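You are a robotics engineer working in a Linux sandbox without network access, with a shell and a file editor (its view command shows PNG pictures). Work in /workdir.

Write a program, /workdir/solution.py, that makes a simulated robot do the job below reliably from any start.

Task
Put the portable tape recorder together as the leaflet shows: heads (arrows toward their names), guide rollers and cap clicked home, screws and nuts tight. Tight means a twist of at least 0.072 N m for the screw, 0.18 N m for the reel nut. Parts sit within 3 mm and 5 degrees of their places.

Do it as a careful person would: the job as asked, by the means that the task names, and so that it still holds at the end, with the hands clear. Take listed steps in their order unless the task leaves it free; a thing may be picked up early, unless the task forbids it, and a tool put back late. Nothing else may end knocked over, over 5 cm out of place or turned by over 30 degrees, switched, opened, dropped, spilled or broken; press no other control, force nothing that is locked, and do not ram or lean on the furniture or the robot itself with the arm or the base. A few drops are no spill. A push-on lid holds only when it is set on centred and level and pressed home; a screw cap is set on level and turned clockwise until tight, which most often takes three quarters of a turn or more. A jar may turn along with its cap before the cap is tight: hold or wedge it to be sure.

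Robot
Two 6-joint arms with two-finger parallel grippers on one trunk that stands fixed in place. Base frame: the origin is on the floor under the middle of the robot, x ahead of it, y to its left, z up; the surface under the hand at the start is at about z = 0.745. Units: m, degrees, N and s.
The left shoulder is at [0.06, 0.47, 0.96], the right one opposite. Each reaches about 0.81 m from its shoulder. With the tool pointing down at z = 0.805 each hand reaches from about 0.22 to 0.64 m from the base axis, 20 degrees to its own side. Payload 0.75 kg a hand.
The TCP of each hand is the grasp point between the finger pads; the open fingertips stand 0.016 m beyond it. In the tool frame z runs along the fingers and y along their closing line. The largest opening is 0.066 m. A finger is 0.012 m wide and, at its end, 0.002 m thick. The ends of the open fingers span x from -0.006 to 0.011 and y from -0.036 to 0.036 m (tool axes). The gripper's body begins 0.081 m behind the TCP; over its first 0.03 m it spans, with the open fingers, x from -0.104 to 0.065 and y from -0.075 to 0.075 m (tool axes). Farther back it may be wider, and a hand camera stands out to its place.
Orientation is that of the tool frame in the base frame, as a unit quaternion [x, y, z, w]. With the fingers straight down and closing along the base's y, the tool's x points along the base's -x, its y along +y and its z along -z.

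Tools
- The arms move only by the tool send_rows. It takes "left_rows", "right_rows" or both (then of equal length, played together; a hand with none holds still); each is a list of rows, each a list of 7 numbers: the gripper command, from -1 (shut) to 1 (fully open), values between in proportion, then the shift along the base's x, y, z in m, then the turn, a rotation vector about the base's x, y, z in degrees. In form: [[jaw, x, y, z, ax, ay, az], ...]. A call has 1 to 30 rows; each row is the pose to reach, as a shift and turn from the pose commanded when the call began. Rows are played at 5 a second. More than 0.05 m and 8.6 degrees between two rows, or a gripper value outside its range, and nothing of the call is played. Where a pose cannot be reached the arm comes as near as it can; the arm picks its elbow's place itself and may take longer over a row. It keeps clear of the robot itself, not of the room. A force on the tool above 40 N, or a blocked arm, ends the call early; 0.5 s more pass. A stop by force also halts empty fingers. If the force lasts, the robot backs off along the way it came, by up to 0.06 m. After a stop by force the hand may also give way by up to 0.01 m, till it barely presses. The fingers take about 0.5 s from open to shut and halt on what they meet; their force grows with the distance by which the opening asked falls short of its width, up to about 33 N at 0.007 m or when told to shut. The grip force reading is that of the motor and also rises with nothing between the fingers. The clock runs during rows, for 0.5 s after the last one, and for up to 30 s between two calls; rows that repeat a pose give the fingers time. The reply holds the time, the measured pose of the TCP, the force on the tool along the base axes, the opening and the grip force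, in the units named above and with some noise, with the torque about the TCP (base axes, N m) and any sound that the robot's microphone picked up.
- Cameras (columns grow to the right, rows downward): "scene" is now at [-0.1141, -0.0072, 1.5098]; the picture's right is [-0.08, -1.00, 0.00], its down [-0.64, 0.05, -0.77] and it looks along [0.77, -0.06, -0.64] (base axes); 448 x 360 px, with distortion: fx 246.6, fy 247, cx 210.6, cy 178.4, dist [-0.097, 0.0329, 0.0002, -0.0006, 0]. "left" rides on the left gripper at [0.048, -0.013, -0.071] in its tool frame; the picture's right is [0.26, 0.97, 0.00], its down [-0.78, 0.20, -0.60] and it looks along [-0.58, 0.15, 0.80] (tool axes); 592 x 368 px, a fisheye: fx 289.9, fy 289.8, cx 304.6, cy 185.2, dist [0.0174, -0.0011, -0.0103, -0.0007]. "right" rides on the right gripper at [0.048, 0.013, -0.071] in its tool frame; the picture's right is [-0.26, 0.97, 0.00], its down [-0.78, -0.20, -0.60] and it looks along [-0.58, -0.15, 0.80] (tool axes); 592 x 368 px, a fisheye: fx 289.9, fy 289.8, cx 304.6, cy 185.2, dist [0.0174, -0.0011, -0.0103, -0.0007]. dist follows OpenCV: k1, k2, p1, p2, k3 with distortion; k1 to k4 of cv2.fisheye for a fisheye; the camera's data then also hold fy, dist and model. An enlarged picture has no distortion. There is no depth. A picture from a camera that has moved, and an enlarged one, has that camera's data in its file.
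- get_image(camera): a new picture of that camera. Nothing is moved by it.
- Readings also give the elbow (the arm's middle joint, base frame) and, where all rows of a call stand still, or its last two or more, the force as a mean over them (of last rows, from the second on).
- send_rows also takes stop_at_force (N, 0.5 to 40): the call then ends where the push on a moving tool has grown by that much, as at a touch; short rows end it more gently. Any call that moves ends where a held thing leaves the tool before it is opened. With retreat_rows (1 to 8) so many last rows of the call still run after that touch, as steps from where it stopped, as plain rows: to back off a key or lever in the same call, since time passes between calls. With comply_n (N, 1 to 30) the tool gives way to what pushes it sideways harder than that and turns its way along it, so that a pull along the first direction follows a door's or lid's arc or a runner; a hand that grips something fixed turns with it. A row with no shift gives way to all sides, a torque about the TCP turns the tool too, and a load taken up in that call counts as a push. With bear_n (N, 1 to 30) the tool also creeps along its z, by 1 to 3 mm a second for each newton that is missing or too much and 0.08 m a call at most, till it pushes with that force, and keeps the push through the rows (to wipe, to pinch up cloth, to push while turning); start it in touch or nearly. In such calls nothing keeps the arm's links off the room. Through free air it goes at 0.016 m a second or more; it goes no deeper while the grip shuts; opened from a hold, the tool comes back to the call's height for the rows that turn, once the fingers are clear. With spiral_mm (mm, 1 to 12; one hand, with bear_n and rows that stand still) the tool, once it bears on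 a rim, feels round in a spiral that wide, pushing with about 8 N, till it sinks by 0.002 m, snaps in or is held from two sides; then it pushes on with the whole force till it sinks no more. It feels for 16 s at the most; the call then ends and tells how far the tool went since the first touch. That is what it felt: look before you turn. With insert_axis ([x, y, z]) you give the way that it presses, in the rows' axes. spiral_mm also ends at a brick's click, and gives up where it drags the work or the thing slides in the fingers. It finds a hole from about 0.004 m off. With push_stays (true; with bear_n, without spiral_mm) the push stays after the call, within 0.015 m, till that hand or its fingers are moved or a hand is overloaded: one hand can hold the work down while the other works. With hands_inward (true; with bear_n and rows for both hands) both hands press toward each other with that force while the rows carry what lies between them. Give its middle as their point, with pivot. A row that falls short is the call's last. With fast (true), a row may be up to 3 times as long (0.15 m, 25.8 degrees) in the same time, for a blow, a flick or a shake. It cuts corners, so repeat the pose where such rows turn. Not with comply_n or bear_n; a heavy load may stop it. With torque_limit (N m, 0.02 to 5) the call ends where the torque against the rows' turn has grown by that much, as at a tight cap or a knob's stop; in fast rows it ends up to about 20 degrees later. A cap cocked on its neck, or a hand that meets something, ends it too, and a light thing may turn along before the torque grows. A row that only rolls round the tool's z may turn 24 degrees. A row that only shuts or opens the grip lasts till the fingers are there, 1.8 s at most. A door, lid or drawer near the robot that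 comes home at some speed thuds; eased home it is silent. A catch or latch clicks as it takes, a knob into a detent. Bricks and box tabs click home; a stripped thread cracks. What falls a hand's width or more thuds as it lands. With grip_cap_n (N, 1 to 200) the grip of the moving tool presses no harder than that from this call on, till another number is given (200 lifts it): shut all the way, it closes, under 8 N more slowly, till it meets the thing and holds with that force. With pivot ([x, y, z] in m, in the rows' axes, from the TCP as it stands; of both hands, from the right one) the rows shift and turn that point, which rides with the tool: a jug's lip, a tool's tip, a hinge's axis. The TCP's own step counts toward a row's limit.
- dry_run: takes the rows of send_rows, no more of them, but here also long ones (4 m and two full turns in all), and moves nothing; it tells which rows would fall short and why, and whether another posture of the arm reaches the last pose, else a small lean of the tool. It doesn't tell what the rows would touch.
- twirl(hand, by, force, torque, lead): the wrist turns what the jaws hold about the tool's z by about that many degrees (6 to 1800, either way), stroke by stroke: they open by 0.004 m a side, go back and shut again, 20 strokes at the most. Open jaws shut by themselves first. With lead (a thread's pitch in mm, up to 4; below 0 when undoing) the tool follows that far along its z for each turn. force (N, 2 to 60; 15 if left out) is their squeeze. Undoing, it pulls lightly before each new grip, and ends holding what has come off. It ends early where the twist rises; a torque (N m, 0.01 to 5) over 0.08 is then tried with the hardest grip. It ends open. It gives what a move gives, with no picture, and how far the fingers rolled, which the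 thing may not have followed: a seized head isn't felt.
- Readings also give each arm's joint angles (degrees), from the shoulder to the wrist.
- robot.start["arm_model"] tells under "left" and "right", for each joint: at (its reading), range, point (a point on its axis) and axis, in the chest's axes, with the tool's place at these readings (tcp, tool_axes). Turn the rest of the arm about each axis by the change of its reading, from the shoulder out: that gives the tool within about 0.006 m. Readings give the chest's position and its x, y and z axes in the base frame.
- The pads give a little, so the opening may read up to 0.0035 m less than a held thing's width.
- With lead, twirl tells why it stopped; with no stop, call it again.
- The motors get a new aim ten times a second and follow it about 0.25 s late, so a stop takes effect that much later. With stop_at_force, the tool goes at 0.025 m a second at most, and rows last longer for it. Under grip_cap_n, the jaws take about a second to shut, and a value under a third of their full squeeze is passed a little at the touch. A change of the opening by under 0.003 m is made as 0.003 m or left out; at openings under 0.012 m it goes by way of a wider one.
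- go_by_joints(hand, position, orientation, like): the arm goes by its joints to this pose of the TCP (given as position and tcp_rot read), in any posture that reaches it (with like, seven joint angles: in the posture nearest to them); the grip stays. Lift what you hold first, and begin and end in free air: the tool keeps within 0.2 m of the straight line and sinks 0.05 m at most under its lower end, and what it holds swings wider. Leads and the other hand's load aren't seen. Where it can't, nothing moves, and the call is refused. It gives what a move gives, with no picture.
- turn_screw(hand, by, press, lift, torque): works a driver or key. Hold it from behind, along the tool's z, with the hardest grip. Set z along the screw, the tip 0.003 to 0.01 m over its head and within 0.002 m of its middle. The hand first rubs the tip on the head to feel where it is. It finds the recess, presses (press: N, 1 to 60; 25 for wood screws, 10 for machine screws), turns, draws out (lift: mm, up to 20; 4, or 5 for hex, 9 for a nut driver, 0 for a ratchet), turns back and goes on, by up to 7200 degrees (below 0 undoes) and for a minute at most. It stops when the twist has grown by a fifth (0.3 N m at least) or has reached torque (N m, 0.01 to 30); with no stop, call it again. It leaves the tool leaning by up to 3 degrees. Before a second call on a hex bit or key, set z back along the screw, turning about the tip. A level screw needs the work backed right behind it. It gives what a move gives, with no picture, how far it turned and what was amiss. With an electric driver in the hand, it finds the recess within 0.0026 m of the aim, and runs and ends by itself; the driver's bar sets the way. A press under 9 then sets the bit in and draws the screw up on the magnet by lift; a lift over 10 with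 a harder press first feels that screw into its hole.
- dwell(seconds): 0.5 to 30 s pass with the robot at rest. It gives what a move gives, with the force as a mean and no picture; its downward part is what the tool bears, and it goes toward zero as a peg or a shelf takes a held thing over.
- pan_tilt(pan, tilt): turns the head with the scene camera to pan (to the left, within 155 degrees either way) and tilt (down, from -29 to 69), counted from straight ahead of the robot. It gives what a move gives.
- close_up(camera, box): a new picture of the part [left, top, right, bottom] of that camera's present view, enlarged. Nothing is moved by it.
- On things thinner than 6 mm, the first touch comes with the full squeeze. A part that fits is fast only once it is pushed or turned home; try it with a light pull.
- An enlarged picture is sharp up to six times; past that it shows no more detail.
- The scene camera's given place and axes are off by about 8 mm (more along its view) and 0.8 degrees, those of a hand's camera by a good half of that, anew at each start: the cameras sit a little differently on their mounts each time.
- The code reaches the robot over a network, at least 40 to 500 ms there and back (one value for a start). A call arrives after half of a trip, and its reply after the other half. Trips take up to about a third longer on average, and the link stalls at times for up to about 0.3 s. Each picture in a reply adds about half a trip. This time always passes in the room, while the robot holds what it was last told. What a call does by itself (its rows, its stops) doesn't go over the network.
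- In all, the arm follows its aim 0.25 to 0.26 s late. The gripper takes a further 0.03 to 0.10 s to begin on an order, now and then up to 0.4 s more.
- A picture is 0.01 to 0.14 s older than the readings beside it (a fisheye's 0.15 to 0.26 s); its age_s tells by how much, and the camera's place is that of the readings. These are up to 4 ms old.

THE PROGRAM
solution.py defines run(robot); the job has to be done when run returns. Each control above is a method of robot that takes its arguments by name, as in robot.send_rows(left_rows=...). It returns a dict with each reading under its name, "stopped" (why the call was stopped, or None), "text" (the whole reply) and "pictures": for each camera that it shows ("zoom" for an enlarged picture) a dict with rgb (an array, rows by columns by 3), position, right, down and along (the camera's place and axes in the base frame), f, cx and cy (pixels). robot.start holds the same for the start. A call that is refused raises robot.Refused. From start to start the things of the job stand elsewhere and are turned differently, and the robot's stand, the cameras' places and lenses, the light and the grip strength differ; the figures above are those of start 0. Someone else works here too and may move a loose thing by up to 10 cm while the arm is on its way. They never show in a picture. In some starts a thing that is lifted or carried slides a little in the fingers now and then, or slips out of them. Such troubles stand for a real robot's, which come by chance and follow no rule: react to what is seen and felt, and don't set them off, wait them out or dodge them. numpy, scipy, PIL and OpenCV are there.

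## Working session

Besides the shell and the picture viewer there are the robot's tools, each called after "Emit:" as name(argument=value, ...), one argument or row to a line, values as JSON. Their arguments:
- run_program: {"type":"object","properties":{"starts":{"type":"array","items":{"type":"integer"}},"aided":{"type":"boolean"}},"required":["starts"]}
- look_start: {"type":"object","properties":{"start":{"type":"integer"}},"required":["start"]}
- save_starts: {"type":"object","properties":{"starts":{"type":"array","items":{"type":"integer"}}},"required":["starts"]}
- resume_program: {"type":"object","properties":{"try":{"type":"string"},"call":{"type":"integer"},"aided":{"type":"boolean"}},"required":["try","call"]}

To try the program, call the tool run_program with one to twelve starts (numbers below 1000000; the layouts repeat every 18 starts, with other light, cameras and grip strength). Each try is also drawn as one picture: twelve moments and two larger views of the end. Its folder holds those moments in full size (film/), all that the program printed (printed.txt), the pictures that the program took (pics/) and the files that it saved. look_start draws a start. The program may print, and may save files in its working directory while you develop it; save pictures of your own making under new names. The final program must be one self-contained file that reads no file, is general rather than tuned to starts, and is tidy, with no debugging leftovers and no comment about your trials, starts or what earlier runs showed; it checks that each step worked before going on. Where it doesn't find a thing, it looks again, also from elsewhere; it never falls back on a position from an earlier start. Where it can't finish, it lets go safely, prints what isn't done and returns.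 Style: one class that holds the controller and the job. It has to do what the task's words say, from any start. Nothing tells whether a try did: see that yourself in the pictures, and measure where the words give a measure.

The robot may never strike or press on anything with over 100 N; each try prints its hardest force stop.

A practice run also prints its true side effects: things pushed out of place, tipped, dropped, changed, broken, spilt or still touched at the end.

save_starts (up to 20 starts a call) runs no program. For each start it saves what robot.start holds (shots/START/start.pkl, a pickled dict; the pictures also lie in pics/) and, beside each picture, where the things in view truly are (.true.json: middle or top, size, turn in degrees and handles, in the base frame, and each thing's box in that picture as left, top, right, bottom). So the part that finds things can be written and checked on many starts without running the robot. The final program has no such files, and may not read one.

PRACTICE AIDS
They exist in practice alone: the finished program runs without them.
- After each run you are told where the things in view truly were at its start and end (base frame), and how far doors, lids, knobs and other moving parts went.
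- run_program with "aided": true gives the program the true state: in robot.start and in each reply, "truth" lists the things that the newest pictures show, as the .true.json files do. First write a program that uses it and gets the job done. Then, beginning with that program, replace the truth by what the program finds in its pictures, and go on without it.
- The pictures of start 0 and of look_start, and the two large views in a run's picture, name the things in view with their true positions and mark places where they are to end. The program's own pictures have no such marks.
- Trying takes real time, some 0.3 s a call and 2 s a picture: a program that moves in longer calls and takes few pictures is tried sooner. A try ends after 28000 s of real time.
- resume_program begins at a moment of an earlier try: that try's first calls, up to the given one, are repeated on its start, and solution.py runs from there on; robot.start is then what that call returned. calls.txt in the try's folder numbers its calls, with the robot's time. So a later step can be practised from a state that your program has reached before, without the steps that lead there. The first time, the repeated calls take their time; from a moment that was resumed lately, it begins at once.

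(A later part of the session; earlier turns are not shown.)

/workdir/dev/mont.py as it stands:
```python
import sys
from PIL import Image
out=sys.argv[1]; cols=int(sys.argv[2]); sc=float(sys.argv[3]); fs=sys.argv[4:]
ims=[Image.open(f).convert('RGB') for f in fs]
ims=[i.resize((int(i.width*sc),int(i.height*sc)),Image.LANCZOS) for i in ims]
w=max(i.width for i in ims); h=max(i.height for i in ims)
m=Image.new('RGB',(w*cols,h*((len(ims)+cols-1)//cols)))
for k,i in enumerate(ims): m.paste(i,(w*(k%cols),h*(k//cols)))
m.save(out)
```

View /workdir/dev/m.png

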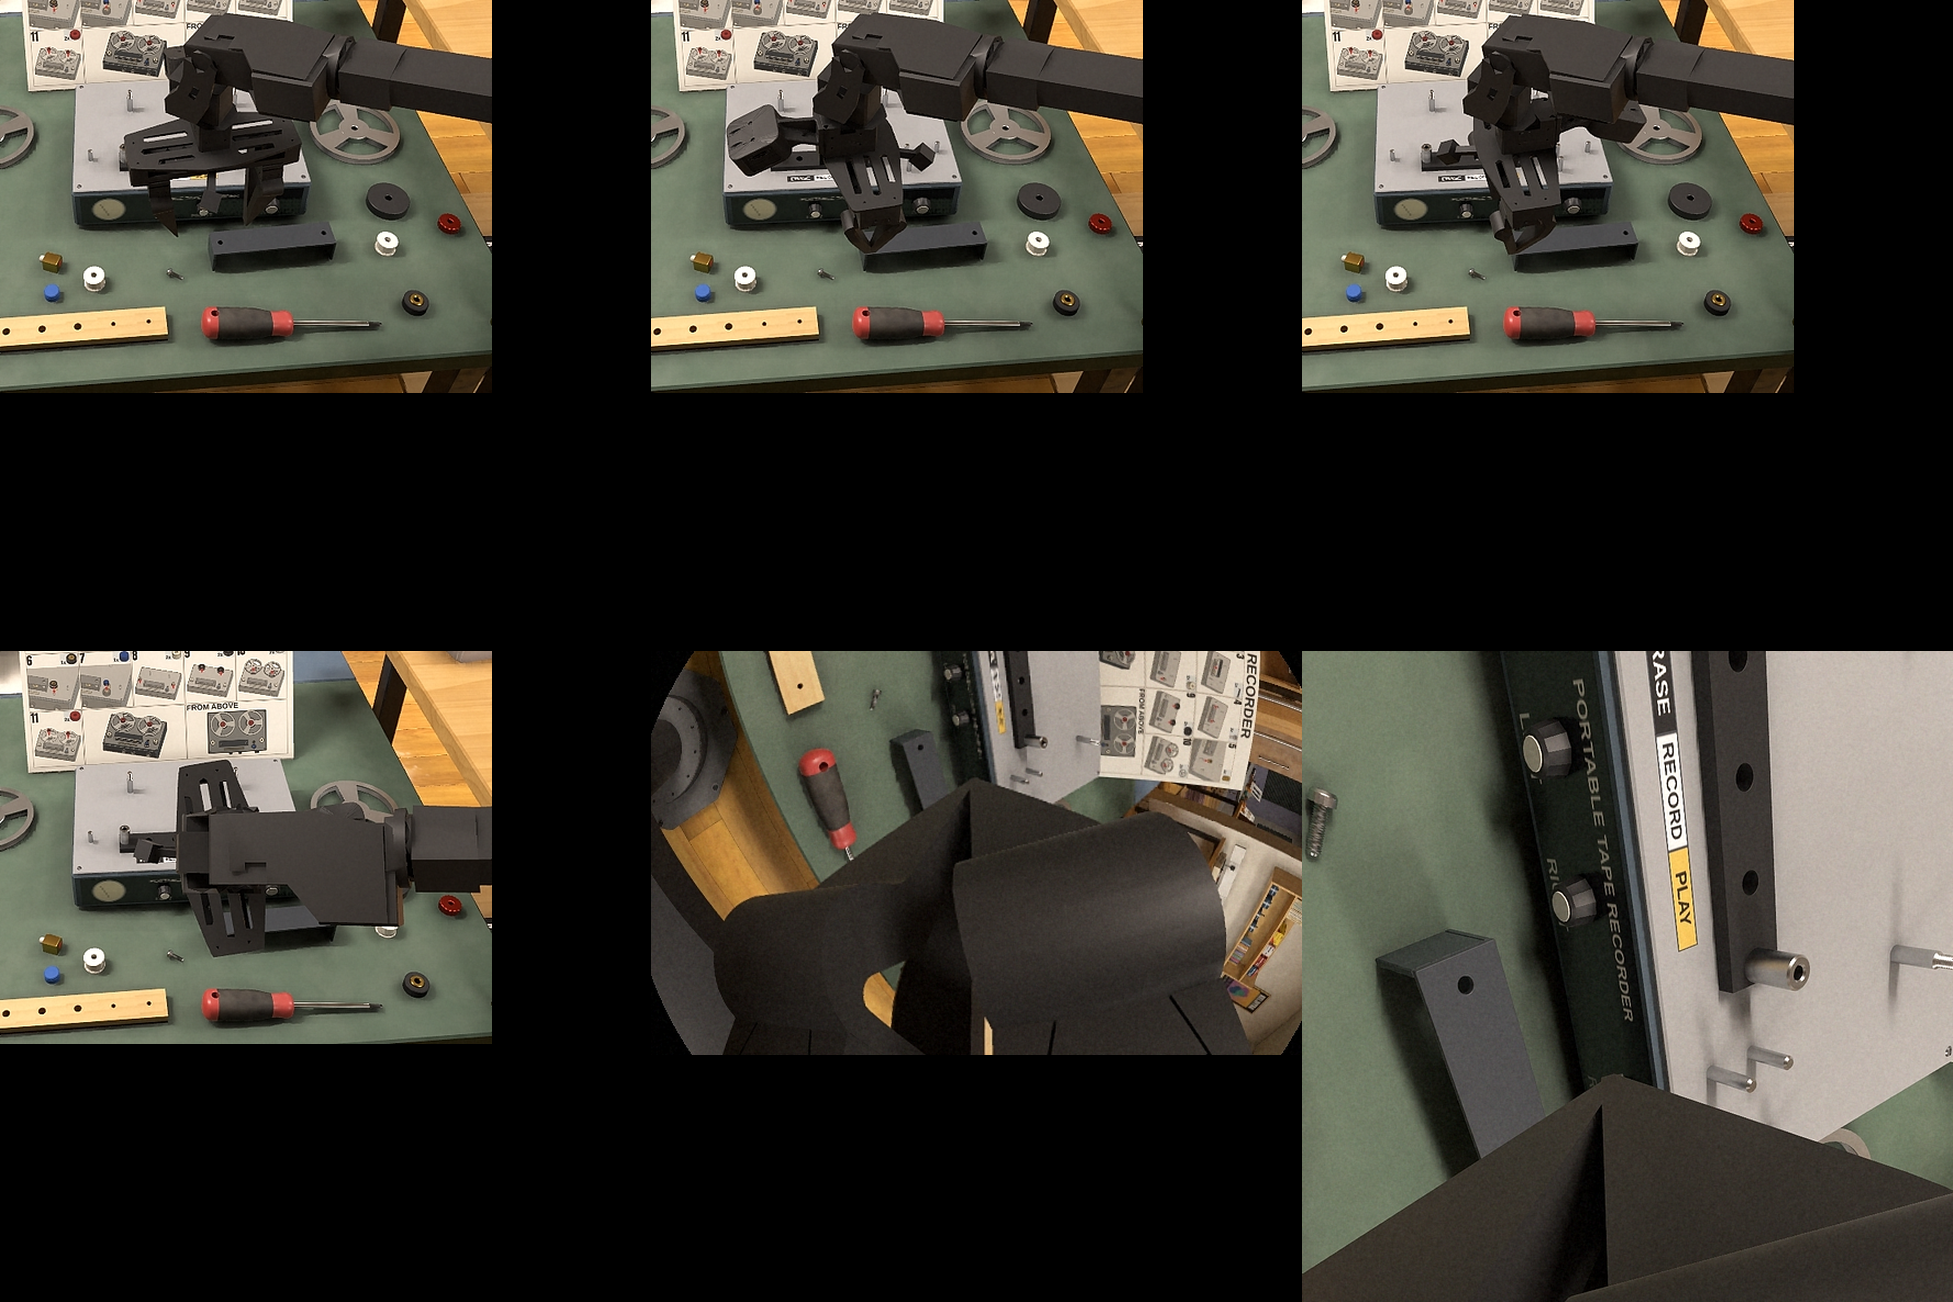

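```bash
cd /workdir
cat > dev/base.py <<'E'
import numpy as np, pickle
from scipy.spatial.transform import Rotation as Ro
SH={'left':np.array([.06,.47,.96]),'right':np.array([.06,-.47,.96])}
def tool_R(az,tilt,roll=0):
    """tool z leans toward azimuth az by tilt; fisheye on the side opposite to az"""
    return (Ro.from_euler('z',az,degrees=True)*Ro.from_euler('y',180-tilt,degrees=True)*Ro.from_euler('z',roll,degrees=True)).as_matrix()
class B:
    def __init__(s,robot):
        s.robot=robot; s.r=robot.start; s.jaw={'left':1,'right':1}; s.log=[]
    def pose(s,h): return np.array(s.r[h+'_position']),Ro.from_quat(s.r[h+'_tcp_rot']).as_matrix()
    def step(s,h,d,rv=(0,0,0),n=None,hold=0,**k):
        d=np.array(d,float);rv=np.array(rv,float)
        if n is None: n=max(1,int(np.ceil(max(np.linalg.norm(d)/.03,np.linalg.norm(rv)/8))))
        n=min(n,30)
        rows=[[s.jaw[h],*(d*(i+1)/n),*(rv*(i+1)/n)] for i in range(n)]
        rows+= [rows[-1]]*hold
        s.r=s.robot.send_rows(**{h+'_rows':[[float(x) for x in r] for r in rows]},**k); return s.r
    def go(s,h,p,R,it=1):
        for _ in range(it):
            p0,R0=s.pose(h)
            s.step(h,np.array(p)-p0,Ro.from_matrix(R@R0.T).as_rotvec(degrees=True))
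    def snap(s,cam,box=None,tag=''):
        r=s.robot.close_up(camera=cam,box=box) if box else s.robot.get_image(camera=cam)
        p=r['pictures']['zoom' if box else cam]
        s.log.append(dict(tag=tag,cam=cam,pic=p,r={k:v for k,v in s.r.items() if k not in('pictures','text')},truth=r.get('truth')))
        return p
    def save(s,n='log.pkl'): pickle.dump(s.log,open(n,'wb'))
E
cat > solution.py <<'E'
import os,sys,time
print(os.getcwd(), os.listdir('.'), os.path.exists('/workdir/dev/base.py'), os.cpu_count())
sys.path.insert(0,'/workdir/dev')
from base import *
def run(robot):
    b=B(robot); t0=time.time()
    b.go('left',[0.3,0.45,1.0],tool_R(0,0))
    h='right'
    b.go(h,[0.50,-0.12,0.92],tool_R(38,25))
    print(b.pose(h))
    for ax in range(3):
        for sg in (1,-1,-1,1):
            o=[]
            for i in range(8):
                p0=b.pose(h)[0]
                d=np.zeros(3);d[ax]=sg*.001
                b.step(h,d)
                o.append(np.round((b.pose(h)[0]-p0)*1000,1).tolist())
            print(ax,sg,o,b.r['right_ft_force'])
    print('t',time.time()-t0)
    print(b.r['text'])
    for i in range(3):
        b.r=robot.dwell(seconds=1); print(b.r['right_position'],b.r['right_joint angles'],b.r['right_ft_force'])
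    t0=time.time()
    b.snap(h); print('t',time.time()-t0)
    b.snap(h,[150,0,450,300]); print('t',time.time()-t0)
    b.snap(h,[0,0,592,368]); print('t',time.time()-t0)
    for l in b.log: print({k:(v if k!='rgb' else v.shape) for k,v in l['pic'].items()})
    b.save()
E
```

```text
(no output)
```

Emit:
run_program(
  starts=[0],
)

```text
start 0: the program ran to its end; ended at 86 s after 104 calls; force stops 0; side effects: none; picture: runs/005_start0/film.png
truly, at the start (base frame, m): portable tape recorder middle [0.585, -0.114, 0.798], turned -91.0 degrees; head cover middle [0.429, -0.203, 0.762], turned -88.0 degrees; reel table middle [0.457, 0.185, 0.752], turned 179.0 degrees; empty reel middle [0.664, 0.161, 0.75], turned -64.0 degrees; reel table middle [0.496, -0.374, 0.752], turned -73.0 degrees; empty reel middle [0.632, -0.369, 0.75], turned 117.0 degrees; capstan sleeve middle [0.314, -0.44, 0.755], turned 68.0 degrees; pinch roller middle [0.343, -0.355, 0.753], turned 30.0 degrees; erase head middle [0.371, 0.275, 0.754], turned -96.0 degrees; record head middle [0.52, 0.16, 0.754], turned 148.0 degrees; playback head middle [0.435, 0.069, 0.754], turned -12.0 degrees; screw middle [0.378, 0.183, 0.748], turned 62.0 degrees; screw middle [0.407, -0.083, 0.748], turned 180.0 degrees; guide roller middle [0.405, 0.015, 0.754], turned 158.0 degrees; guide roller middle [0.427, -0.348, 0.754], turned -58.0 degrees; roller cap middle [0.391, 0.066, 0.751], turned 137.0 degrees
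truly, at the end (base frame, m): portable tape recorder middle [0.585, -0.114, 0.798], turned -91.0 degrees; head cover middle [0.429, -0.203, 0.762], turned -88.0 degrees; reel table middle [0.457, 0.185, 0.752], turned 179.0 degrees; empty reel middle [0.664, 0.161, 0.75], turned -64.0 degrees; reel table middle [0.496, -0.374, 0.752], turned -73.0 degrees; empty reel middle [0.632, -0.369, 0.75], turned 117.0 degrees; capstan sleeve middle [0.314, -0.44, 0.755], turned 68.0 degrees; pinch roller middle [0.343, -0.355, 0.753], turned 30.0 degrees; erase head middle [0.371, 0.275, 0.754], turned -96.0 degrees; record head middle [0.52, 0.16, 0.754], turned 148.0 degrees; playback head middle [0.435, 0.069, 0.754], turned -12.0 degrees; screw middle [0.378, 0.183, 0.748], turned 62.0 degrees; screw middle [0.407, -0.083, 0.748], turned 180.0 degrees; guide roller middle [0.405, 0.015, 0.754], turned 158.0 degrees; guide roller middle [0.427, -0.348, 0.754], turned -58.0 degrees; roller cap middle [0.391, 0.066, 0.751], turned 137.0 degrees
.8, -2.0]
2 -1 [[0.0, 0.1, 0.2], [0.1, 0.1, 0.2], [0.2, 0.3, 0.3], [0.2, 0.2, 0.2], [0.7, 0.4, 0.7], [0.3, 0.3, 0.2], [0.2, 0.1, 0.1], [0.5, 0.7, -0.7]] [1.9, 1.6, 0.7]
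2 -1 [[0.1, 0.1, -0.1], [0.1, 0.1, 0.0], [0.3, 0.3, 0.1], [0.1, 0.1, -0.3], [0.2, 0.2, 0.0], [0.2, 0.3, -0.6], [-0.6, -0.6, -1.7], [0.0, 0.0, -0.2]] [-0.9, -0.5, 2.0]
2 1 [[0.1, -0.1, -0.4], [-0.1, 0.0, -0.2], [-0.3, -0.2, -0.3], [-0.3, -0.1, -0.1], [-1.0, -0.6, -0.7], [-0.6, -0.5, -0.2], [-0.2, -0.1, -0.1], [-0.5, -0.5, 0.2]] [-2.0, -2.7, -1.5]
t 157.7851173877716
time_s: 80.4
left_position: [0.3007, 0.4493, 1.005]
left_tcp_rot: [-0.002, 1.0, -0.007, 0.002]
left_ft_force: [0.7, 0.7, 0.1]
left_moment: [0.0, 0.01, 0.03]
left_width: 0.066
left_gripper_force: 0.1
left_joint angles: [4.3, -21.3, 0.0, 122.2, 0.8, 79.0, 4.3]
left_elbow: [0.0059, 0.4741, 1.261]
right_position: [0.497, -0.1227, 0.9126]
right_tcp_rot: [-0.319, 0.926, 0.075, 0.19]
right_ft_force: [-2.0, -2.7, -1.5]
right_moment: [0.05, -0.12, 0.05]
right_width: 0.066
right_gripper_force: 0.0
right_joint angles: [38.1, 28.5, 0.0, 80.8, 1.3, 47.2, -0.7]
right_elbow: [0.2141, -0.3492, 1.1949]
right joints allow a turn about the tool's z of: [170.0, -170.0]
chest position: [0.0001, 0.0002, 0.9602]
chest axes: [[1.0, 0.0, 0.0], [0.0, 1.0, 0.0], [0.0, 0.0, 1.0]]
head pan, tilt: [-4.5, 39.8]
[0.4971, -0.1225, 0.9129] [38.1, 28.5, 0.0, 80.8, 1.3, 47.2, -0.7] [-1.9, -1.7, -0.4]
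[0.4971, -0.122, 0.9131] [38.2, 28.5, 0.0, 80.7, 1.3, 47.2, -0.7] [-1.7, -2.6, -1.0]
[0.4972, -0.1218, 0.9133] [38.2, 28.5, 0.0, 80.7, 1.3, 47.2, -0.7] [-1.7, -2.3, -0.7]
t 1.7216589450836182
t 3.256139039993286
t 4.782981634140015
{'position': array([ 0.4327, -0.1575,  0.9583]), 'right': array([-0.4151,  0.9019,  0.119 ]), 'down': array([0.5046, 0.1194, 0.8551]), 'along': array([ 0.757 ,  0.4149, -0.5047]), 'f': 289.9, 'cx': 304.6, 'cy': 185.2, 'fy': 289.8, 'dist': array([ 0.0174, -0.0011, -0.0103, -0.0007]), 'model': 'fisheye', 'age_s': 0.206, 'rgb': (368, 592, 3)}
{'position': array([ 0.4327, -0.1575,  0.9583]), 'right': array([-0.4151,  0.9019,  0.119 ]), 'down': array([0.5046, 0.1193, 0.8551]), 'along': array([ 0.7571,  0.4149, -0.5047]), 'f': 442.4, 'cx': 307.2, 'cy': 377.5, 'age_s': 0.18, 'rgb': (592, 592, 3)}
{'position': array([ 0.4327, -0.1575,  0.9583]), 'right': array([-0.4151,  0.9019,  0.119 ]), 'down': array([0.5046, 0.1193, 0.8551]), 'along': array([ 0.7571,  0.415 , -0.5046]), 'f': 138.0, 'cx': 295.8, 'cy': 295.8, 'age_s': 0.187, 'rgb': (592, 592, 3)}
```

```bash
cd /workdir; head -14 runs/005_start0/printed.txt | cut -c1-260; ls runs/005_start0; python3 dev/mont.py dev/m.png 3 1 $(ls runs/005_start0/pics/*.png | tail -3)
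```

```text
/workdir/runs/005_start0 ['.link', 'solution.py', 'printed.txt', 'pics'] True 2
(array([ 0.494 , -0.1225,  0.916 ]), array([[-0.72498416, -0.61715029,  0.30581609],
       [-0.55989072,  0.78665262,  0.2601923 ],
       [-0.40114879,  0.01741171, -0.91584741]]))
0 1 [[1.8, 2.1, -0.2], [0.9, 0.6, 0.4], [0.3, 0.0, 0.1], [1.3, 0.3, 0.0], [1.5, 0.6, 0.3], [1.2, -1.5, -0.1], [0.5, 0.3, 0.2], [1.7, -0.1, 1.1]] [-5.8, -4.0, 0.4]
0 -1 [[0.2, -0.1, 0.0], [0.2, 0.2, 0.1], [0.5, 0.3, 0.0], [-0.6, -0.4, -0.8], [-0.2, -0.4, -0.7], [-0.4, -0.6, -1.0], [-1.6, -0.7, -2.4], [-0.1, -0.3, -0.8]] [4.4, 2.1, 0.7]
0 -1 [[-1.7, 0.2, -1.8], [-2.0, -0.6, -2.6], [-0.2, 0.1, 0.0], [-0.4, -0.5, -0.3], [-1.1, 0.3, 0.1], [-1.8, 0.7, 0.9], [-0.6, -0.6, -1.3], [-1.0, 0.4, 0.8]] [6.1, 4.2, -1.2]
0 1 [[-0.5, -0.4, 0.2], [0.0, 0.0, 0.0], [-0.2, -0.1, 0.1], [0.3, 0.0, 0.5], [0.8, 1.1, 2.6], [0.8, 0.8, 1.4], [0.1, 0.1, 0.1], [0.7, 0.3, 1.4]] [-4.5, -2.4, -1.4]
1 1 [[0.2, 0.1, 0.1], [1.0, 0.7, 2.0], [0.9, 0.8, 0.4], [0.3, 0.1, 0.2], [0.2, 0.0, 0.0], [0.3, 0.4, 0.2], [-0.1, 1.1, 0.6], [1.0, 0.9, -0.1]] [-4.5, -5.5, -0.8]
1 -1 [[0.0, 0.2, 0.0], [0.2, 0.1, 0.1], [0.1, 0.2, 0.0], [0.1, 0.0, 0.0], [-0.3, 0.1, -0.3], [0.0, -0.1, -0.2], [-0.9, -0.9, -1.6], [0.8, -1.6, -0.7]] [3.4, 2.9, 1.2]
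1 -1 [[-1.2, -0.7, -2.1], [0.3, -1.6, -1.3], [0.0, -0.4, -0.5], [-0.4, -1.4, -1.4], [0.0, -0.2, -0.1], [-0.2, -1.7, -1.7], [0.6, -0.5, 0.5], [-0.5, -1.2, -0.1]] [6.3, 4.6, -0.5]
1 1 [[0.0, -0.1, 0.0], [0.0, -0.1, 0.1], [0.0, 0.0, 0.1], [-0.2, -0.1, 0.1], [0.0, -0.2, 0.1], [1.1, 0.4, 1.5], [0.0, 0.8, 0.8], [0.3, 0.5, 1.0]] [-2.7, -2.5, -0.2]
2 1 [[-0.2, 0.5, 0.6], [-0.9, 0.6, 0.2], [-0.2, -0.1, 0.0], [0.3, 0.2, 0.9], [0.1, 0.1, 0.2], [0.1, 0.3, 1.5], [-0.1, -0.1, 0.2], [0.2, 0.0, 0.4]] [-1.0, -1.8, -2.0]
2 -1 [[0.0, 0.1, 0.2], [0.1, 0.1, 0.2], [0.2, 0.3, 0.3], [0.2, 0.2, 0.2], [0.7, 0.4, 0.7], [0.3, 0.3, 0.2], [0.2, 0.1, 0.1], [0.5, 0.7, -0.7]] [1.9, 1.6, 0.7]
calls.txt
film
film.png
log.pkl
pics
printed.txt
solution.py
```

View /workdir/dev/m.png

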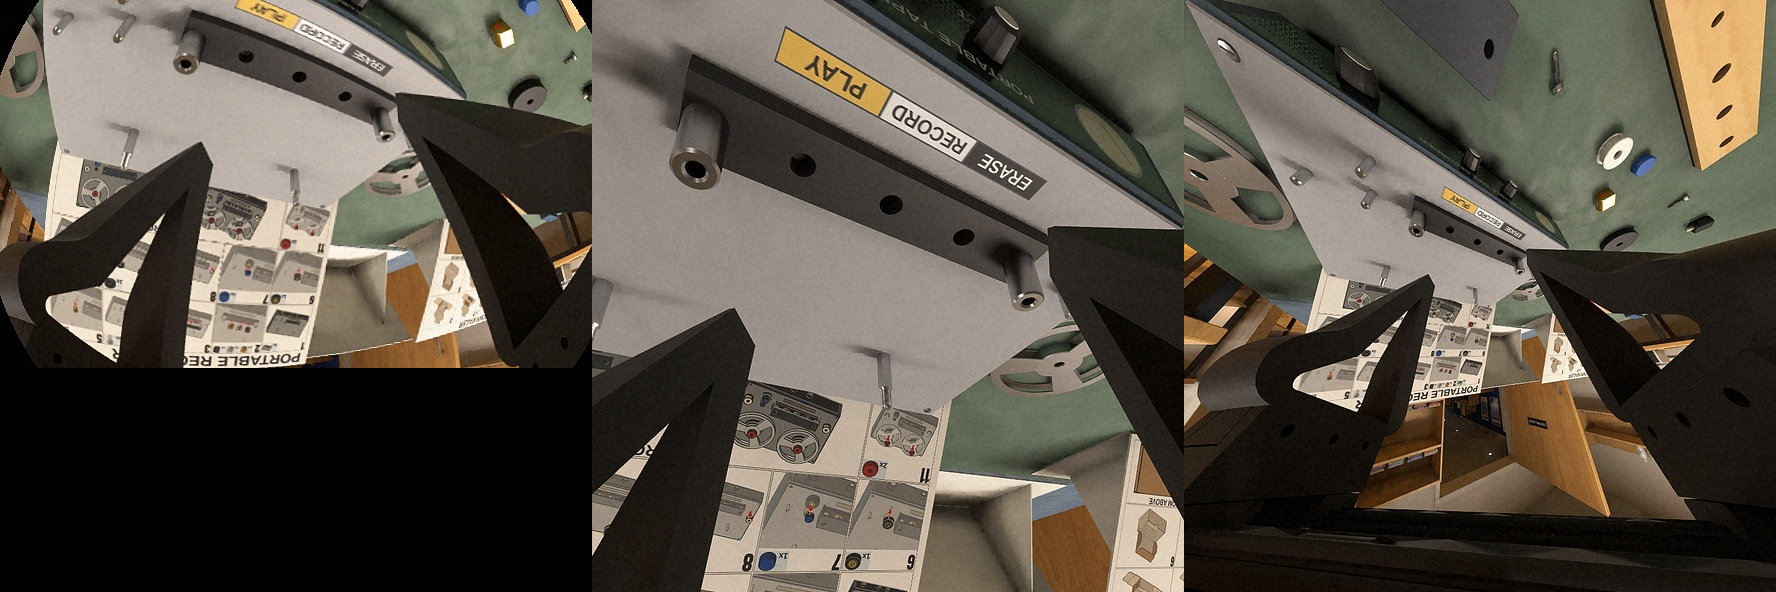

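```bash
cd /workdir; cat >> dev/base.py <<'E'
L1=np.hypot(.3,.06);L2=.3;L3=.1998;A1=np.arctan2(.06,.3)
def Rz(a): c,s=np.cos(a),np.sin(a); return np.array([[c,-s,0],[s,c,0],[0,0,1]])
def Ry(a): c,s=np.cos(a),np.sin(a); return np.array([[c,0,s],[0,1,0],[-s,0,c]])
def fk(h,q):
    A=Rz(q[0]);F=A@Ry(q[1]+q[2]);R=F@Rz(q[3])@Ry(q[4])@Rz(q[5])
    return SH[h]+L1*(A@Ry(q[1]+A1))[:,2]+L2*F[:,2]+L3*R[:,2],R
def ik(h,p,R):
    w=p-L3*R[:,2]-SH[h];a=np.arctan2(w[1],w[0]);d=np.linalg.norm(w)
    if d>L1+L2: return None
    up=np.arctan2(np.hypot(w[0],w[1]),w[2])
    q1=up-np.arccos((L1*L1+d*d-L2*L2)/(2*L1*d));f=up+np.arccos((L2*L2+d*d-L1*L1)/(2*L2*d))
    M=(Rz(a)@Ry(f)).T@R
    return np.array([a,q1-A1,f-q1+A1,np.arctan2(M[1,2],M[0,2]),np.arccos(np.clip(M[2,2],-1,1)),np.arctan2(M[2,1],-M[2,0])])
class C(B):
    def __init__(s,robot): super().__init__(robot); s.cmd={}
    def jump(s,h,p,R):
        s.r=s.robot.go_by_joints(hand=h,position=[float(x) for x in p],orientation=[float(x) for x in Ro.from_matrix(R).as_quat()]); s.cmd[h]=(np.array(p,float),R)
    def play(s,h,poses,**k):
        p0,R0=s.cmd[h]
        rows=[[float(x) for x in [s.jaw[h],*(p-p0),*Ro.from_matrix(R@R0.T).as_rotvec(degrees=True)]] for p,R in poses]
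        s.r=s.robot.send_rows(**{h+'_rows':rows},**k); s.cmd[h]=poses[-1]; return s.r
    def q(s,h): return ik(h,*s.pose(h))
E
cat > solution.py <<'E'
import os,sys,time
sys.path.insert(0,'/workdir/dev')
from base import *
np.set_printoptions(precision=2,suppress=True,linewidth=200)
def run(robot):
    b=C(robot); t0=time.time(); rng=np.random.default_rng(0)
    h='right'
    p=np.array([0.53,-0.14,0.95]);R=tool_R(35,20)
    b.jump(h,p,R); print(b.r['text'][:200])
    print(robot.dry_run(right_rows=[[1,0.3,0,0,0,0,0]])['text'])
    q0=ik(h,p,R); print('q0',np.degrees(q0))
    def rep(tag,q):
        print(tag,'dq',np.degrees(b.q(h)-q),'dp',(b.pose(h)[0]-fk(h,q)[0])*1000,b.r['right_ft_force'],b.r['right_moment'],b.r['time_s'])
    rep('jump',q0)
    for sg in (1,-1):
      for n,hold in ((2,0),(4,1)):
        for i in range(4):
            q=q0+np.radians(rng.uniform(-.15,.15,6))
            back=np.radians([1.5,-1.5,1.5,2.5,2.5,3])*sg
            poses=[fk(h,q+back)]*2+[fk(h,q+back*(1-(k+1)/n)) for k in range(n)]+[fk(h,q)]*hold
            b.play(h,poses); rep(f'{sg} n{n}',q)
        b.r=robot.dwell(seconds=1); rep('   dwell',q)
    for i in range(4):
        q=q0+np.radians(rng.uniform(-.15,.15,6))
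        back=np.radians([1.5,-1.5,1.5,2.5,2.5,3])
        poses=[fk(h,q+back*a) for a in (1,-.9,.8,-.7,.6,-.5,.4,-.3,.2,-.1,0)]
        b.play(h,poses); rep('dither',q)
    print('wall',t0%10000,time.time()%10000,time.time()-t0,b.r['time_s'])
E
```

```text
(no output)
```

Emit:
run_program(
  starts=[0,1,2],
  aided=true,
)

```text
start 0: the program crashed; ended at 35 s after 23 calls; force stops 0; side effects: none; picture: runs/006_start0/film.png
truly, at the start (base frame, m): portable tape recorder middle [0.585, -0.114, 0.798], turned -91.0 degrees; head cover middle [0.429, -0.203, 0.762], turned -88.0 degrees; reel table middle [0.457, 0.185, 0.752], turned 179.0 degrees; empty reel middle [0.664, 0.161, 0.75], turned -64.0 degrees; reel table middle [0.496, -0.374, 0.752], turned -73.0 degrees; empty reel middle [0.632, -0.369, 0.75], turned 117.0 degrees; capstan sleeve middle [0.314, -0.44, 0.755], turned 68.0 degrees; pinch roller middle [0.343, -0.355, 0.753], turned 30.0 degrees; erase head middle [0.371, 0.275, 0.754], turned -96.0 degrees; record head middle [0.52, 0.16, 0.754], turned 148.0 degrees; playback head middle [0.435, 0.069, 0.754], turned -12.0 degrees; screw middle [0.378, 0.183, 0.748], turned 62.0 degrees; screw middle [0.407, -0.083, 0.748], turned 180.0 degrees; guide roller middle [0.405, 0.015, 0.754], turned 158.0 degrees; guide roller middle [0.427, -0.348, 0.754], turned -58.0 degrees; roller cap middle [0.391, 0.066, 0.751], turned 137.0 degrees
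truly, at the end (base frame, m): portable tape recorder middle [0.585, -0.114, 0.798], turned -91.0 degrees; head cover middle [0.429, -0.203, 0.762], turned -88.0 degrees; reel table middle [0.457, 0.185, 0.752], turned 179.0 degrees; empty reel middle [0.664, 0.161, 0.75], turned -64.0 degrees; reel table middle [0.496, -0.374, 0.752], turned -73.0 degrees; empty reel middle [0.632, -0.369, 0.75], turned 117.0 degrees; capstan sleeve middle [0.314, -0.44, 0.755], turned 68.0 degrees; pinch roller middle [0.343, -0.355, 0.753], turned 30.0 degrees; erase head middle [0.371, 0.275, 0.754], turned -96.0 degrees; record head middle [0.52, 0.16, 0.754], turned 148.0 degrees; playback head middle [0.435, 0.069, 0.754], turned -12.0 degrees; screw middle [0.378, 0.183, 0.748], turned 62.0 degrees; screw middle [0.407, -0.083, 0.748], turned 180.0 degrees; guide roller middle [0.405, 0.015, 0.754], turned 158.0 degrees; guide roller middle [0.427, -0.348, 0.754], turned -58.0 degrees; roller cap middle [0.391, 0.066, 0.751], turned 137.0 degrees
[ 0.46  0.74  1.2  -0.18  0.35  0.61] dp [ -7.61  -0.39 -15.33] [-4.7, -3.6, -1.3] [-0.01, 0.12, -0.08] 10.7
1 n4 dq [ 0.31  0.59  1.02 -0.05  0.26  0.53] dp [ -6.    -0.57 -12.62] [-5.7, -4.1, -0.2] [-0.05, 0.08, -0.08] 12.6
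1 n4 dq [ 0.3   0.5   1.27 -0.07 -0.03  0.5 ] dp [ -5.99  -0.9  -12.98] [-5.3, -4.5, -0.5] [0.0, 0.1, -0.05] 14.6
1 n4 dq [0.2  0.51 1.04 0.16 0.52 0.21] dp [ -6.47  -1.56 -12.29] [-6.0, -4.0, 0.0] [0.01, 0.08, -0.06] 16.6
   dwell dq [0.16 0.57 1.02 0.25 0.35 0.14] dp [ -5.87  -1.26 -12.49] [-5.0, -3.7, -0.7] [-0.02, 0.08, -0.06] 18.2
-1 n2 dq [-0.23  1.88  0.44 -0.19 -0.25 -0.23] dp [  0.15  -3.35 -21.32] [7.1, 4.6, -0.2] [-0.04, -0.1, 0.07] 19.7
-1 n2 dq [-0.18  2.06  0.16 -0.22 -0.04 -0.41] dp [  0.39  -2.72 -21.64] [6.5, 4.6, -0.9] [-0.02, -0.12, 0.05] 21.1
-1 n2 dq [-0.14  1.82  0.63 -0.26 -0.41 -0.5 ] dp [ -0.3   -2.83 -21.76] [6.3, 4.4, -0.3] [-0.01, -0.09, 0.07] 22.4
-1 n2 dq [-0.12  1.97  0.36 -0.36 -0.15 -0.28] dp [ -0.14  -2.87 -21.78] [6.0, 4.4, -0.9] [0.01, -0.08, 0.06] 23.9
   dwell dq [-0.11  1.89  0.53 -0.29  0.09 -0.04] dp [ -1.54  -3.47 -22.28] [3.0, 2.2, -1.2] [0.04, -0.06, 0.05] 25.4
-1 n4 dq [-0.22  1.92  0.61 -0.39 -0.17 -0.21] dp [ -0.32  -4.41 -22.79] [5.3, 3.9, -1.2] [0.0, -0.07, 0.05] 27.4
-1 n4 dq [-0.29  2.01  0.36 -0.18  0.02 -0.28] dp [  0.05  -4.11 -22.32] [4.0, 2.0, -1.7] [0.0, -0.08, 0.04] 29.4
-1 n4 dq [-0.3   2.05  0.22 -0.25  0.17 -0.46] dp [  0.29  -4.38 -22.03] [7.6, 4.7, -0.8] [-0.01, -0.05, 0.08] 31.4
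-1 n4 dq [-0.2   1.83  0.55 -0.35 -0.17 -0.23] dp [ -0.24  -3.88 -21.55] [7.1, 4.9, 0.5] [-0.01, -0.05, 0.09] 33.4
   dwell dq [-0.18  1.79  0.6  -0.36 -0.18 -0.21] dp [ -0.44  -3.88 -21.45] [7.2, 4.3, 0.4] [-0.05, -0.02, 0.02] 35.0
Traceback (most recent call last):
  File "solution.py", line 27, in run
    b.play(h,poses); rep('dither',q)
    ~~~~~~^^^^^^^^^
  File "/workdir/dev/base.py", line 48, in play
    s.r=s.robot.send_rows(**{h+'_rows':rows},**k); s.cmd[h]=poses[-1]; return s.r
        ~~~~~~~~~~~~~~~~~^^^^^^^^^^^^^^^^^^^^^^^^
Refused: row 2 steps farther than a row can; nothing moved

start 1: the program crashed; ended at 42 s after 23 calls; force stops 0; side effects: none; picture: runs/006_start1/film.png
truly, at the start (base frame, m): portable tape recorder middle [0.547, 0.007, 0.798], turned -87.0 degrees; head cover middle [0.412, -0.23, 0.762], turned 168.0 degrees; reel table middle [0.411, 0.405, 0.752], turned 76.0 degrees; empty reel middle [0.565, 0.324, 0.75], turned 12.0 degrees; reel table middle [0.541, -0.206, 0.752], turned -150.0 degrees; empty reel middle [0.676, -0.302, 0.75], turned -98.0 degrees; capstan sleeve middle [0.319, -0.301, 0.755], turned -53.0 degrees; pinch roller middle [0.383, -0.325, 0.753], turned -74.0 degrees; erase head middle [0.483, 0.193, 0.754], turned 15.0 degrees; record head middle [0.34, 0.29, 0.754], turned 77.0 degrees; playback head middle [0.357, 0.34, 0.754], turned 113.0 degrees; screw middle [0.453, 0.334, 0.748], turned 4.0 degrees; screw middle [0.341, 0.126, 0.748], turned -107.0 degrees; guide roller middle [0.393, 0.116, 0.754], turned 151.0 degrees; guide roller middle [0.61, -0.191, 0.754], turned 69.0 degrees; roller cap middle [0.394, 0.208, 0.751], turned 76.0 degrees
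truly, at the end (base frame, m): portable tape recorder middle [0.547, 0.007, 0.798], turned -87.0 degrees; head cover middle [0.412, -0.23, 0.762], turned 168.0 degrees; reel table middle [0.411, 0.405, 0.752], turned 76.0 degrees; empty reel middle [0.565, 0.324, 0.75], turned 12.0 degrees; reel table middle [0.541, -0.206, 0.752], turned -150.0 degrees; empty reel middle [0.676, -0.302, 0.75], turned -98.0 degrees; capstan sleeve middle [0.319, -0.301, 0.755], turned -53.0 degrees; pinch roller middle [0.383, -0.325, 0.753], turned -74.0 degrees; erase head middle [0.483, 0.193, 0.754], turned 15.0 degrees; record head middle [0.34, 0.29, 0.754], turned 77.0 degrees; playback head middle [0.357, 0.34, 0.754], turned 113.0 degrees; screw middle [0.453, 0.334, 0.748], turned 4.0 degrees; screw middle [0.341, 0.126, 0.748], turned -107.0 degrees; guide roller middle [0.393, 0.116, 0.754], turned 151.0 degrees; guide roller middle [0.61, -0.191, 0.754], turned 69.0 degrees; roller cap middle [0.394, 0.208, 0.751], turned 76.0 degrees
0.06] 10.8
1 n4 dq [ 0.19  0.79  1.15  0.43 -0.03  0.25] dp [ -5.91  -0.19 -15.03] [-4.2, -2.2, -0.9] [0.01, 0.11, -0.07] 13.1
1 n4 dq [0.34 0.79 0.82 0.03 0.47 0.53] dp [ -6.2   -0.17 -13.62] [-5.5, -3.4, -0.1] [0.0, 0.11, -0.09] 15.3
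1 n4 dq [0.15 0.7  0.91 0.4  0.26 0.34] dp [ -5.59  -0.6  -12.98] [-5.5, -3.5, -0.1] [0.0, 0.12, -0.05] 17.6
1 n4 dq [0.33 0.6  0.82 0.05 0.54 0.49] dp [ -6.37  -0.26 -11.79] [-6.5, -4.2, -0.8] [-0.01, 0.06, -0.06] 19.9
   dwell dq [0.33 0.58 0.83 0.01 0.44 0.51] dp [ -6.07  -0.16 -11.59] [-5.7, -3.3, -1.2] [0.03, 0.1, -0.1] 21.8
-1 n2 dq [-0.08  1.92  0.05 -0.22  0.12 -0.19] dp [ -0.25  -1.95 -19.62] [7.3, 3.1, 0.1] [-0.03, -0.09, 0.05] 23.5
-1 n2 dq [-0.16  2.06  0.16 -0.02 -0.22 -0.46] dp [  0.39  -1.72 -21.44] [5.7, 3.8, 0.0] [0.0, -0.1, 0.08] 25.1
-1 n2 dq [-0.15  2.05  0.42 -0.16 -0.21 -0.66] dp [ -0.3   -2.63 -22.96] [4.7, 2.7, 0.0] [0.0, -0.12, 0.08] 26.8
-1 n2 dq [-0.4   2.03 -0.2  -0.14  0.31 -0.64] dp [  1.76  -4.17 -19.38] [3.9, 2.9, -0.4] [0.01, -0.09, 0.07] 28.5
   dwell dq [-0.4   1.97 -0.13  0.14  0.34 -0.74] dp [  0.96  -3.67 -19.28] [4.3, 2.5, -1.0] [-0.03, -0.09, 0.04] 30.4
-1 n4 dq [-0.19  1.91  0.56 -0.07 -0.22 -0.07] dp [ -0.72  -3.11 -22.39] [6.1, 3.6, -0.9] [0.06, -0.03, 0.07] 32.7
-1 n4 dq [-0.15  2.06  0.03 -0.28  0.08 -0.23] dp [  0.45  -2.61 -20.92] [6.5, 4.3, -0.5] [0.06, -0.07, 0.03] 35.0
-1 n4 dq [-0.32  1.93  0.38 -0.13 -0.27 -0.42] dp [  0.89  -3.78 -21.43] [6.4, 3.6, 0.8] [-0.03, -0.08, 0.08] 37.3
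-1 n4 dq [-0.32  2.02  0.49  0.08 -0.4  -0.61] dp [  0.46  -3.28 -22.85] [7.7, 4.5, -0.9] [-0.07, -0.02, 0.06] 39.6
   dwell dq [-0.31  1.98  0.53  0.07 -0.39 -0.6 ] dp [  0.26  -3.28 -22.65] [6.4, 4.3, 0.6] [-0.07, -0.07, 0.04] 41.5
Traceback (most recent call last):
  File "solution.py", line 27, in run
    b.play(h,poses); rep('dither',q)
    ~~~~~~^^^^^^^^^
  File "/workdir/dev/base.py", line 48, in play
    s.r=s.robot.send_rows(**{h+'_rows':rows},**k); s.cmd[h]=poses[-1]; return s.r
        ~~~~~~~~~~~~~~~~~^^^^^^^^^^^^^^^^^^^^^^^^
Refused: row 2 steps farther than a row can; nothing moved

start 2: the program crashed; ended at 42 s after 23 calls; force stops 0; side effects: none; picture: runs/006_start2/film.png
truly, at the start (base frame, m): portable tape recorder middle [0.514, -0.05, 0.798], turned -90.0 degrees; head cover middle [0.358, -0.173, 0.762], turned -92.0 degrees; reel table middle [0.482, 0.183, 0.752], turned 44.0 degrees; empty reel middle [0.636, 0.228, 0.75], turned -152.0 degrees; reel table middle [0.282, -0.384, 0.752], turned -173.0 degrees; empty reel middle [0.552, -0.285, 0.75], turned -4.0 degrees; pinch roller middle [0.421, -0.38, 0.753], turned 92.0 degrees; erase head middle [0.279, -0.03, 0.754], turned -80.0 degrees; record head middle [0.383, 0.179, 0.754], turned 34.0 degrees; playback head middle [0.363, -0.02, 0.754], turned 38.0 degrees; screw middle [0.333, -0.06, 0.748], turned 86.0 degrees; screw middle [0.266, 0.232, 0.749], turned 41.0 degrees; guide roller middle [0.364, 0.075, 0.754], turned -112.0 degrees; guide roller middle [0.383, -0.291, 0.754], turned 160.0 degrees; roller cap middle [0.438, 0.252, 0.751], turned -80.0 degrees; reel nut middle [0.398, 0.343, 0.752], turned -12.0 degrees
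truly, at the end (base frame, m): portable tape recorder middle [0.514, -0.05, 0.798], turned -90.0 degrees; head cover middle [0.358, -0.173, 0.762], turned -92.0 degrees; reel table middle [0.482, 0.183, 0.752], turned 44.0 degrees; empty reel middle [0.636, 0.228, 0.75], turned -152.0 degrees; reel table middle [0.282, -0.384, 0.752], turned -173.0 degrees; empty reel middle [0.552, -0.285, 0.75], turned -4.0 degrees; capstan sleeve middle [0.61, -0.378, 0.755], turned 66.0 degrees; pinch roller middle [0.421, -0.38, 0.753], turned 92.0 degrees; erase head middle [0.279, -0.03, 0.754], turned -80.0 degrees; record head middle [0.383, 0.179, 0.754], turned 34.0 degrees; playback head middle [0.363, -0.02, 0.754], turned 38.0 degrees; screw middle [0.333, -0.06, 0.748], turned 86.0 degrees; screw middle [0.266, 0.232, 0.749], turned 41.0 degrees; guide roller middle [0.364, 0.075, 0.754], turned -112.0 degrees; guide roller middle [0.383, -0.291, 0.754], turned 160.0 degrees; roller cap middle [0.438, 0.252, 0.751], turned -80.0 degrees
 0.35  0.56  1.08 -0.17  0.18  0.46] dp [ -6.01  -0.59 -12.53] [-5.1, -3.5, -0.4] [-0.01, 0.07, -0.05] 13.1
1 n4 dq [0.2  0.57 0.99 0.01 0.31 0.29] dp [ -5.5   -1.37 -12.32] [-5.8, -3.6, -0.4] [0.04, 0.04, -0.04] 15.4
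1 n4 dq [ 0.38  0.63  0.65 -0.08  0.48  0.47] dp [ -5.69   0.3  -10.88] [-5.1, -4.0, 0.2] [-0.02, 0.08, -0.07] 17.8
1 n4 dq [0.27 0.75 0.87 0.09 0.35 0.3 ] dp [ -5.77  -0.46 -13.39] [-4.6, -2.9, -0.6] [-0.02, 0.09, -0.06] 20.1
   dwell dq [0.27 0.73 0.87 0.05 0.26 0.32] dp [ -5.47  -0.36 -13.09] [-5.2, -3.3, -0.1] [0.02, 0.07, -0.08] 22.0
-1 n2 dq [ 0.05  2.04  0.18 -0.29  0.22  0.07] dp [ -1.65  -1.65 -21.72] [5.5, 2.6, 0.5] [-0.01, -0.09, 0.03] 23.8
-1 n2 dq [-0.25  2.16  0.19  0.07 -0.13 -0.47] dp [  0.39  -2.52 -22.64] [7.0, 4.8, -0.7] [-0.03, -0.09, 0.05] 25.5
-1 n2 dq [-0.1   2.05 -0.14 -0.3   0.24 -0.08] dp [  0.4   -2.03 -19.96] [3.0, 2.3, -0.3] [-0.03, -0.07, 0.06] 27.2
-1 n2 dq [-0.12  1.98 -0.01 -0.24  0.17 -0.32] dp [  0.06  -2.27 -19.98] [5.6, 3.9, -0.4] [-0.02, -0.07, 0.02] 28.9
   dwell dq [-0.1   1.91  0.11 -0.26  0.12 -0.19] dp [ -0.24  -2.37 -19.88] [5.9, 3.6, -0.3] [-0.02, -0.08, 0.05] 30.8
-1 n4 dq [-0.28  2.08 -0.14 -0.28  0.17 -0.56] dp [  1.48  -3.41 -20.09] [6.6, 3.3, -0.6] [-0.02, -0.04, 0.05] 33.1
-1 n4 dq [-0.25  2.    0.52 -0.12  0.1  -0.23] dp [ -1.05  -4.21 -23.32] [3.4, 2.2, -2.0] [-0.01, -0.08, 0.06] 35.4
-1 n4 dq [-0.16  1.97 -0.04 -0.12  0.22 -0.37] dp [  0.09  -2.38 -19.73] [5.2, 4.1, -0.3] [-0.05, -0.1, 0.06] 37.7
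-1 n4 dq [-0.21  1.91 -0.24 -0.16  0.25 -0.42] dp [  1.06  -2.38 -17.95] [5.6, 3.2, 0.3] [-0.01, -0.02, 0.04] 40.0
   dwell dq [-0.19  1.87 -0.17 -0.16  0.23 -0.4 ] dp [  0.86  -2.38 -17.95] [5.0, 3.2, 1.4] [-0.01, -0.08, 0.05] 41.9
Traceback (most recent call last):
  File "solution.py", line 27, in run
    b.play(h,poses); rep('dither',q)
    ~~~~~~^^^^^^^^^
  File "/workdir/dev/base.py", line 48, in play
    s.r=s.robot.send_rows(**{h+'_rows':rows},**k); s.cmd[h]=poses[-1]; return s.r
        ~~~~~~~~~~~~~~~~~^^^^^^^^^^^^^^^^^^^^^^^^
Refused: row 2 steps farther than a row can; nothing moved
```

```bash
cd /workdir; for s in 0 1 2; do stat -c '%y %n' runs/006_start$s/solution.py runs/006_start$s/printed.txt runs/006_start$s/film.png; done; head -16 runs/006_start0/printed.txt | cut -c1-400
```

```text
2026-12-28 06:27:48.489647583 +0000 runs/006_start0/solution.py
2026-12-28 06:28:49.050426020 +0000 runs/006_start0/printed.txt
1970-01-01 00:00:00.000000000 +0000 runs/006_start0/film.png
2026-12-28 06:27:47.659264402 +0000 runs/006_start1/solution.py
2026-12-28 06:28:59.450426020 +0000 runs/006_start1/printed.txt
1970-01-01 00:00:00.000000000 +0000 runs/006_start1/film.png
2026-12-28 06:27:51.735909111 +0000 runs/006_start2/solution.py
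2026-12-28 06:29:05.138426020 +0000 runs/006_start2/printed.txt
1970-01-01 00:00:00.000000000 +0000 runs/006_start2/film.png
time_s: 1.4
left_position: [0.3857, 0.1576, 0.9825]
left_tcp_rot: [0.002, 1.0, 0.007, -0.009]
left_ft_force: [-0.9, 1.4, -0.6]
left_moment: [-0.03, -0.02, 0.06]
left_width: 0.066
left_gripper_force: 0
right hand would fall short: row 1 (row 1: the arm is stretched; short by 0.213 m and 0.0 degrees; no clear posture reaches the last pose from here)
q0 [35.08 31.88 66.81 -0.03 61.31  0.09]
jump dq [0.03 0.43 1.23 0.03 0.32 0.5 ] dp [ -5.4  -3.3 -12.4] [-5.6, -4.6, -0.7] [0.0, 0.02, -0.06] 1.4
1 n2 dq [0.15 0.66 0.99 0.31 0.42 0.13] dp [ -6.03  -1.22 -13.26] [-6.1, -3.9, -0.4] [0.02, 0.07, -0.01] 2.9
1 n2 dq [0.3  0.51 1.03 0.04 0.35 0.43] dp [ -6.38  -0.67 -11.91] [-5.1, -3.8, -1.5] [-0.02, 0.08, -0.08] 4.3
1 n2 dq [0.3  0.88 0.57 0.21 0.48 0.36] dp [ -5.45   0.52 -12.83] [-6.0, -3.6, -1.5] [0.01, 0.05, -0.07] 5.7
1 n2 dq [ 0.27  0.73  0.93 -0.03  0.36  0.44] dp [ -5.78  -0.86 -13.57] [-4.4, -3.4, -1.0] [0.0, 0.1, -0.07] 7.1
   dwell dq [ 0.27  0.8   0.68 -0.07  0.33  0.23] dp [ -4.78  -0.36 -12.67] [-5.0, -2.8, -1.4] [0.02, 0.03, -0.06] 8.7
1 n4 dq [ 0.46  0.74  1.2  -0.18  0.35  0.61] dp [ -7.61  -0.39 -15.33] [-4.7, -3.6, -1.3] [-0.01, 0.12, -0.08] 10.7
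```

```bash
cd /workdir
cat > solution.py <<'E'
import os,sys,time,traceback
sys.path.insert(0,'/workdir/dev')
from base import *
def rec(b,h,tag,q):
    b.log.append(dict(tag=tag,qc=q,h=h,r={k:v for k,v in b.r.items() if k not in('pictures','text','truth')}))
def run(robot):
    b=C(robot); st=int(os.getcwd().split('start')[-1])
    try: job(b,st,robot)
    except Exception: traceback.print_exc()
    b.save()
def job(b,st,robot):
    h='right'
    p=np.array([0.53,-0.14,0.95]);R=tool_R(35,20);q0=ik(h,p,R)
    if st==0:
        b.jump(h,p,R)
        back=np.radians([1.5,-1.5,1.5,2.5,2.5,3])
        for rep in range(2):
            b.play(h,[fk(h,q0+back*a) for a in (1,1,.5,0)]); rec(b,h,'edge',q0)
            for i in range(14):
                b.r=robot.dwell(seconds=.5); rec(b,h,'rest',q0)
        b.play(h,[fk(h,q0+back*a) for a in (1,1,.5,0)]); rec(b,h,'edge',q0)
        q=q0+np.radians([.25,-.65,.4,.2,.2,.4])
        b.play(h,[fk(h,q)]); rec(b,h,'centre',q)
        for i in range(20):
            b.r=robot.dwell(seconds=.5); rec(b,h,'rest',q)
    if st==18:
        b.jump(h,p,R); q=q0.copy()
        for sg,n in ((1,20),(-1,30),(1,20)):
            for i in range(n):
                q=q+np.radians([.1,-.1,.1,.1,.1,.1])*sg
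                b.play(h,[fk(h,q)]); rec(b,h,'ramp',q)
    if st in (36,54):
        if st==36:
            h='right'; b.jump('left',[0.3,0.45,1.0],tool_R(0,0))
            P=[(.5,-.12,.92,38,25,0),(.5,-.2,.90,30,10,0),(.53,-.22,.88,-10,30,0),(.56,-.1,.89,40,35,0),(.58,-.18,.90,20,30,0),(.48,-.1,.90,70,20,0),(.5,-.17,.93,0,5,0),(.5,-.17,.93,180,0,0),(.5,-.17,.93,110,0,0),(.5,-.2,.93,-70,0,0),(.45,-.1,.88,0,30,0),(.42,-.2,.95,20,0,0),(.63,-.17,.9,30,40,0),(.55,-.03,.9,45,40,0)]
        else:
            h='left'; b.jump('right',[0.3,-0.45,1.0],tool_R(0,0))
            P=[(.5,.0,.92,-45,30,0),(.53,-.03,.89,-45,40,0),(.48,.04,.92,-60,15,0),(.45,.07,.83,-45,0,0),(.45,.07,.83,45,0,0),(.41,.04,.83,-120,0,0),(.34,.06,.84,-50,0,0),(.34,.0,.84,-50,20,0),(.37,.18,.8,-45,0,0),(.37,.18,.8,45,20,0),(.37,.275,.81,0,0,0),(.37,.275,.81,120,20,0),(.52,.16,.81,-30,10,0),(.52,.16,.81,-90,20,0),(.64,.17,.86,-30,35,0),(.58,.28,.81,-20,10,0)]
        for x,y,z,az,t,ro in P:
            b.jump(h,[x,y,z+.015],tool_R(az,t,ro)); b.r=robot.dwell(seconds=.5)
            b.snap(h,[150,0,450,300] if z>.85 else [220,20,400,200],'view')
        b.jump(h,[.45,.2 if h=='left' else -.35,.9],tool_R(0,0))
        for j in (1,.5,0,-.5,-1):
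            b.jaw[h]=j; b.play(h,[b.cmd[h]]*3); b.snap(h,[185,0,425,240],'finger')
E
```

```text
(no output)
```

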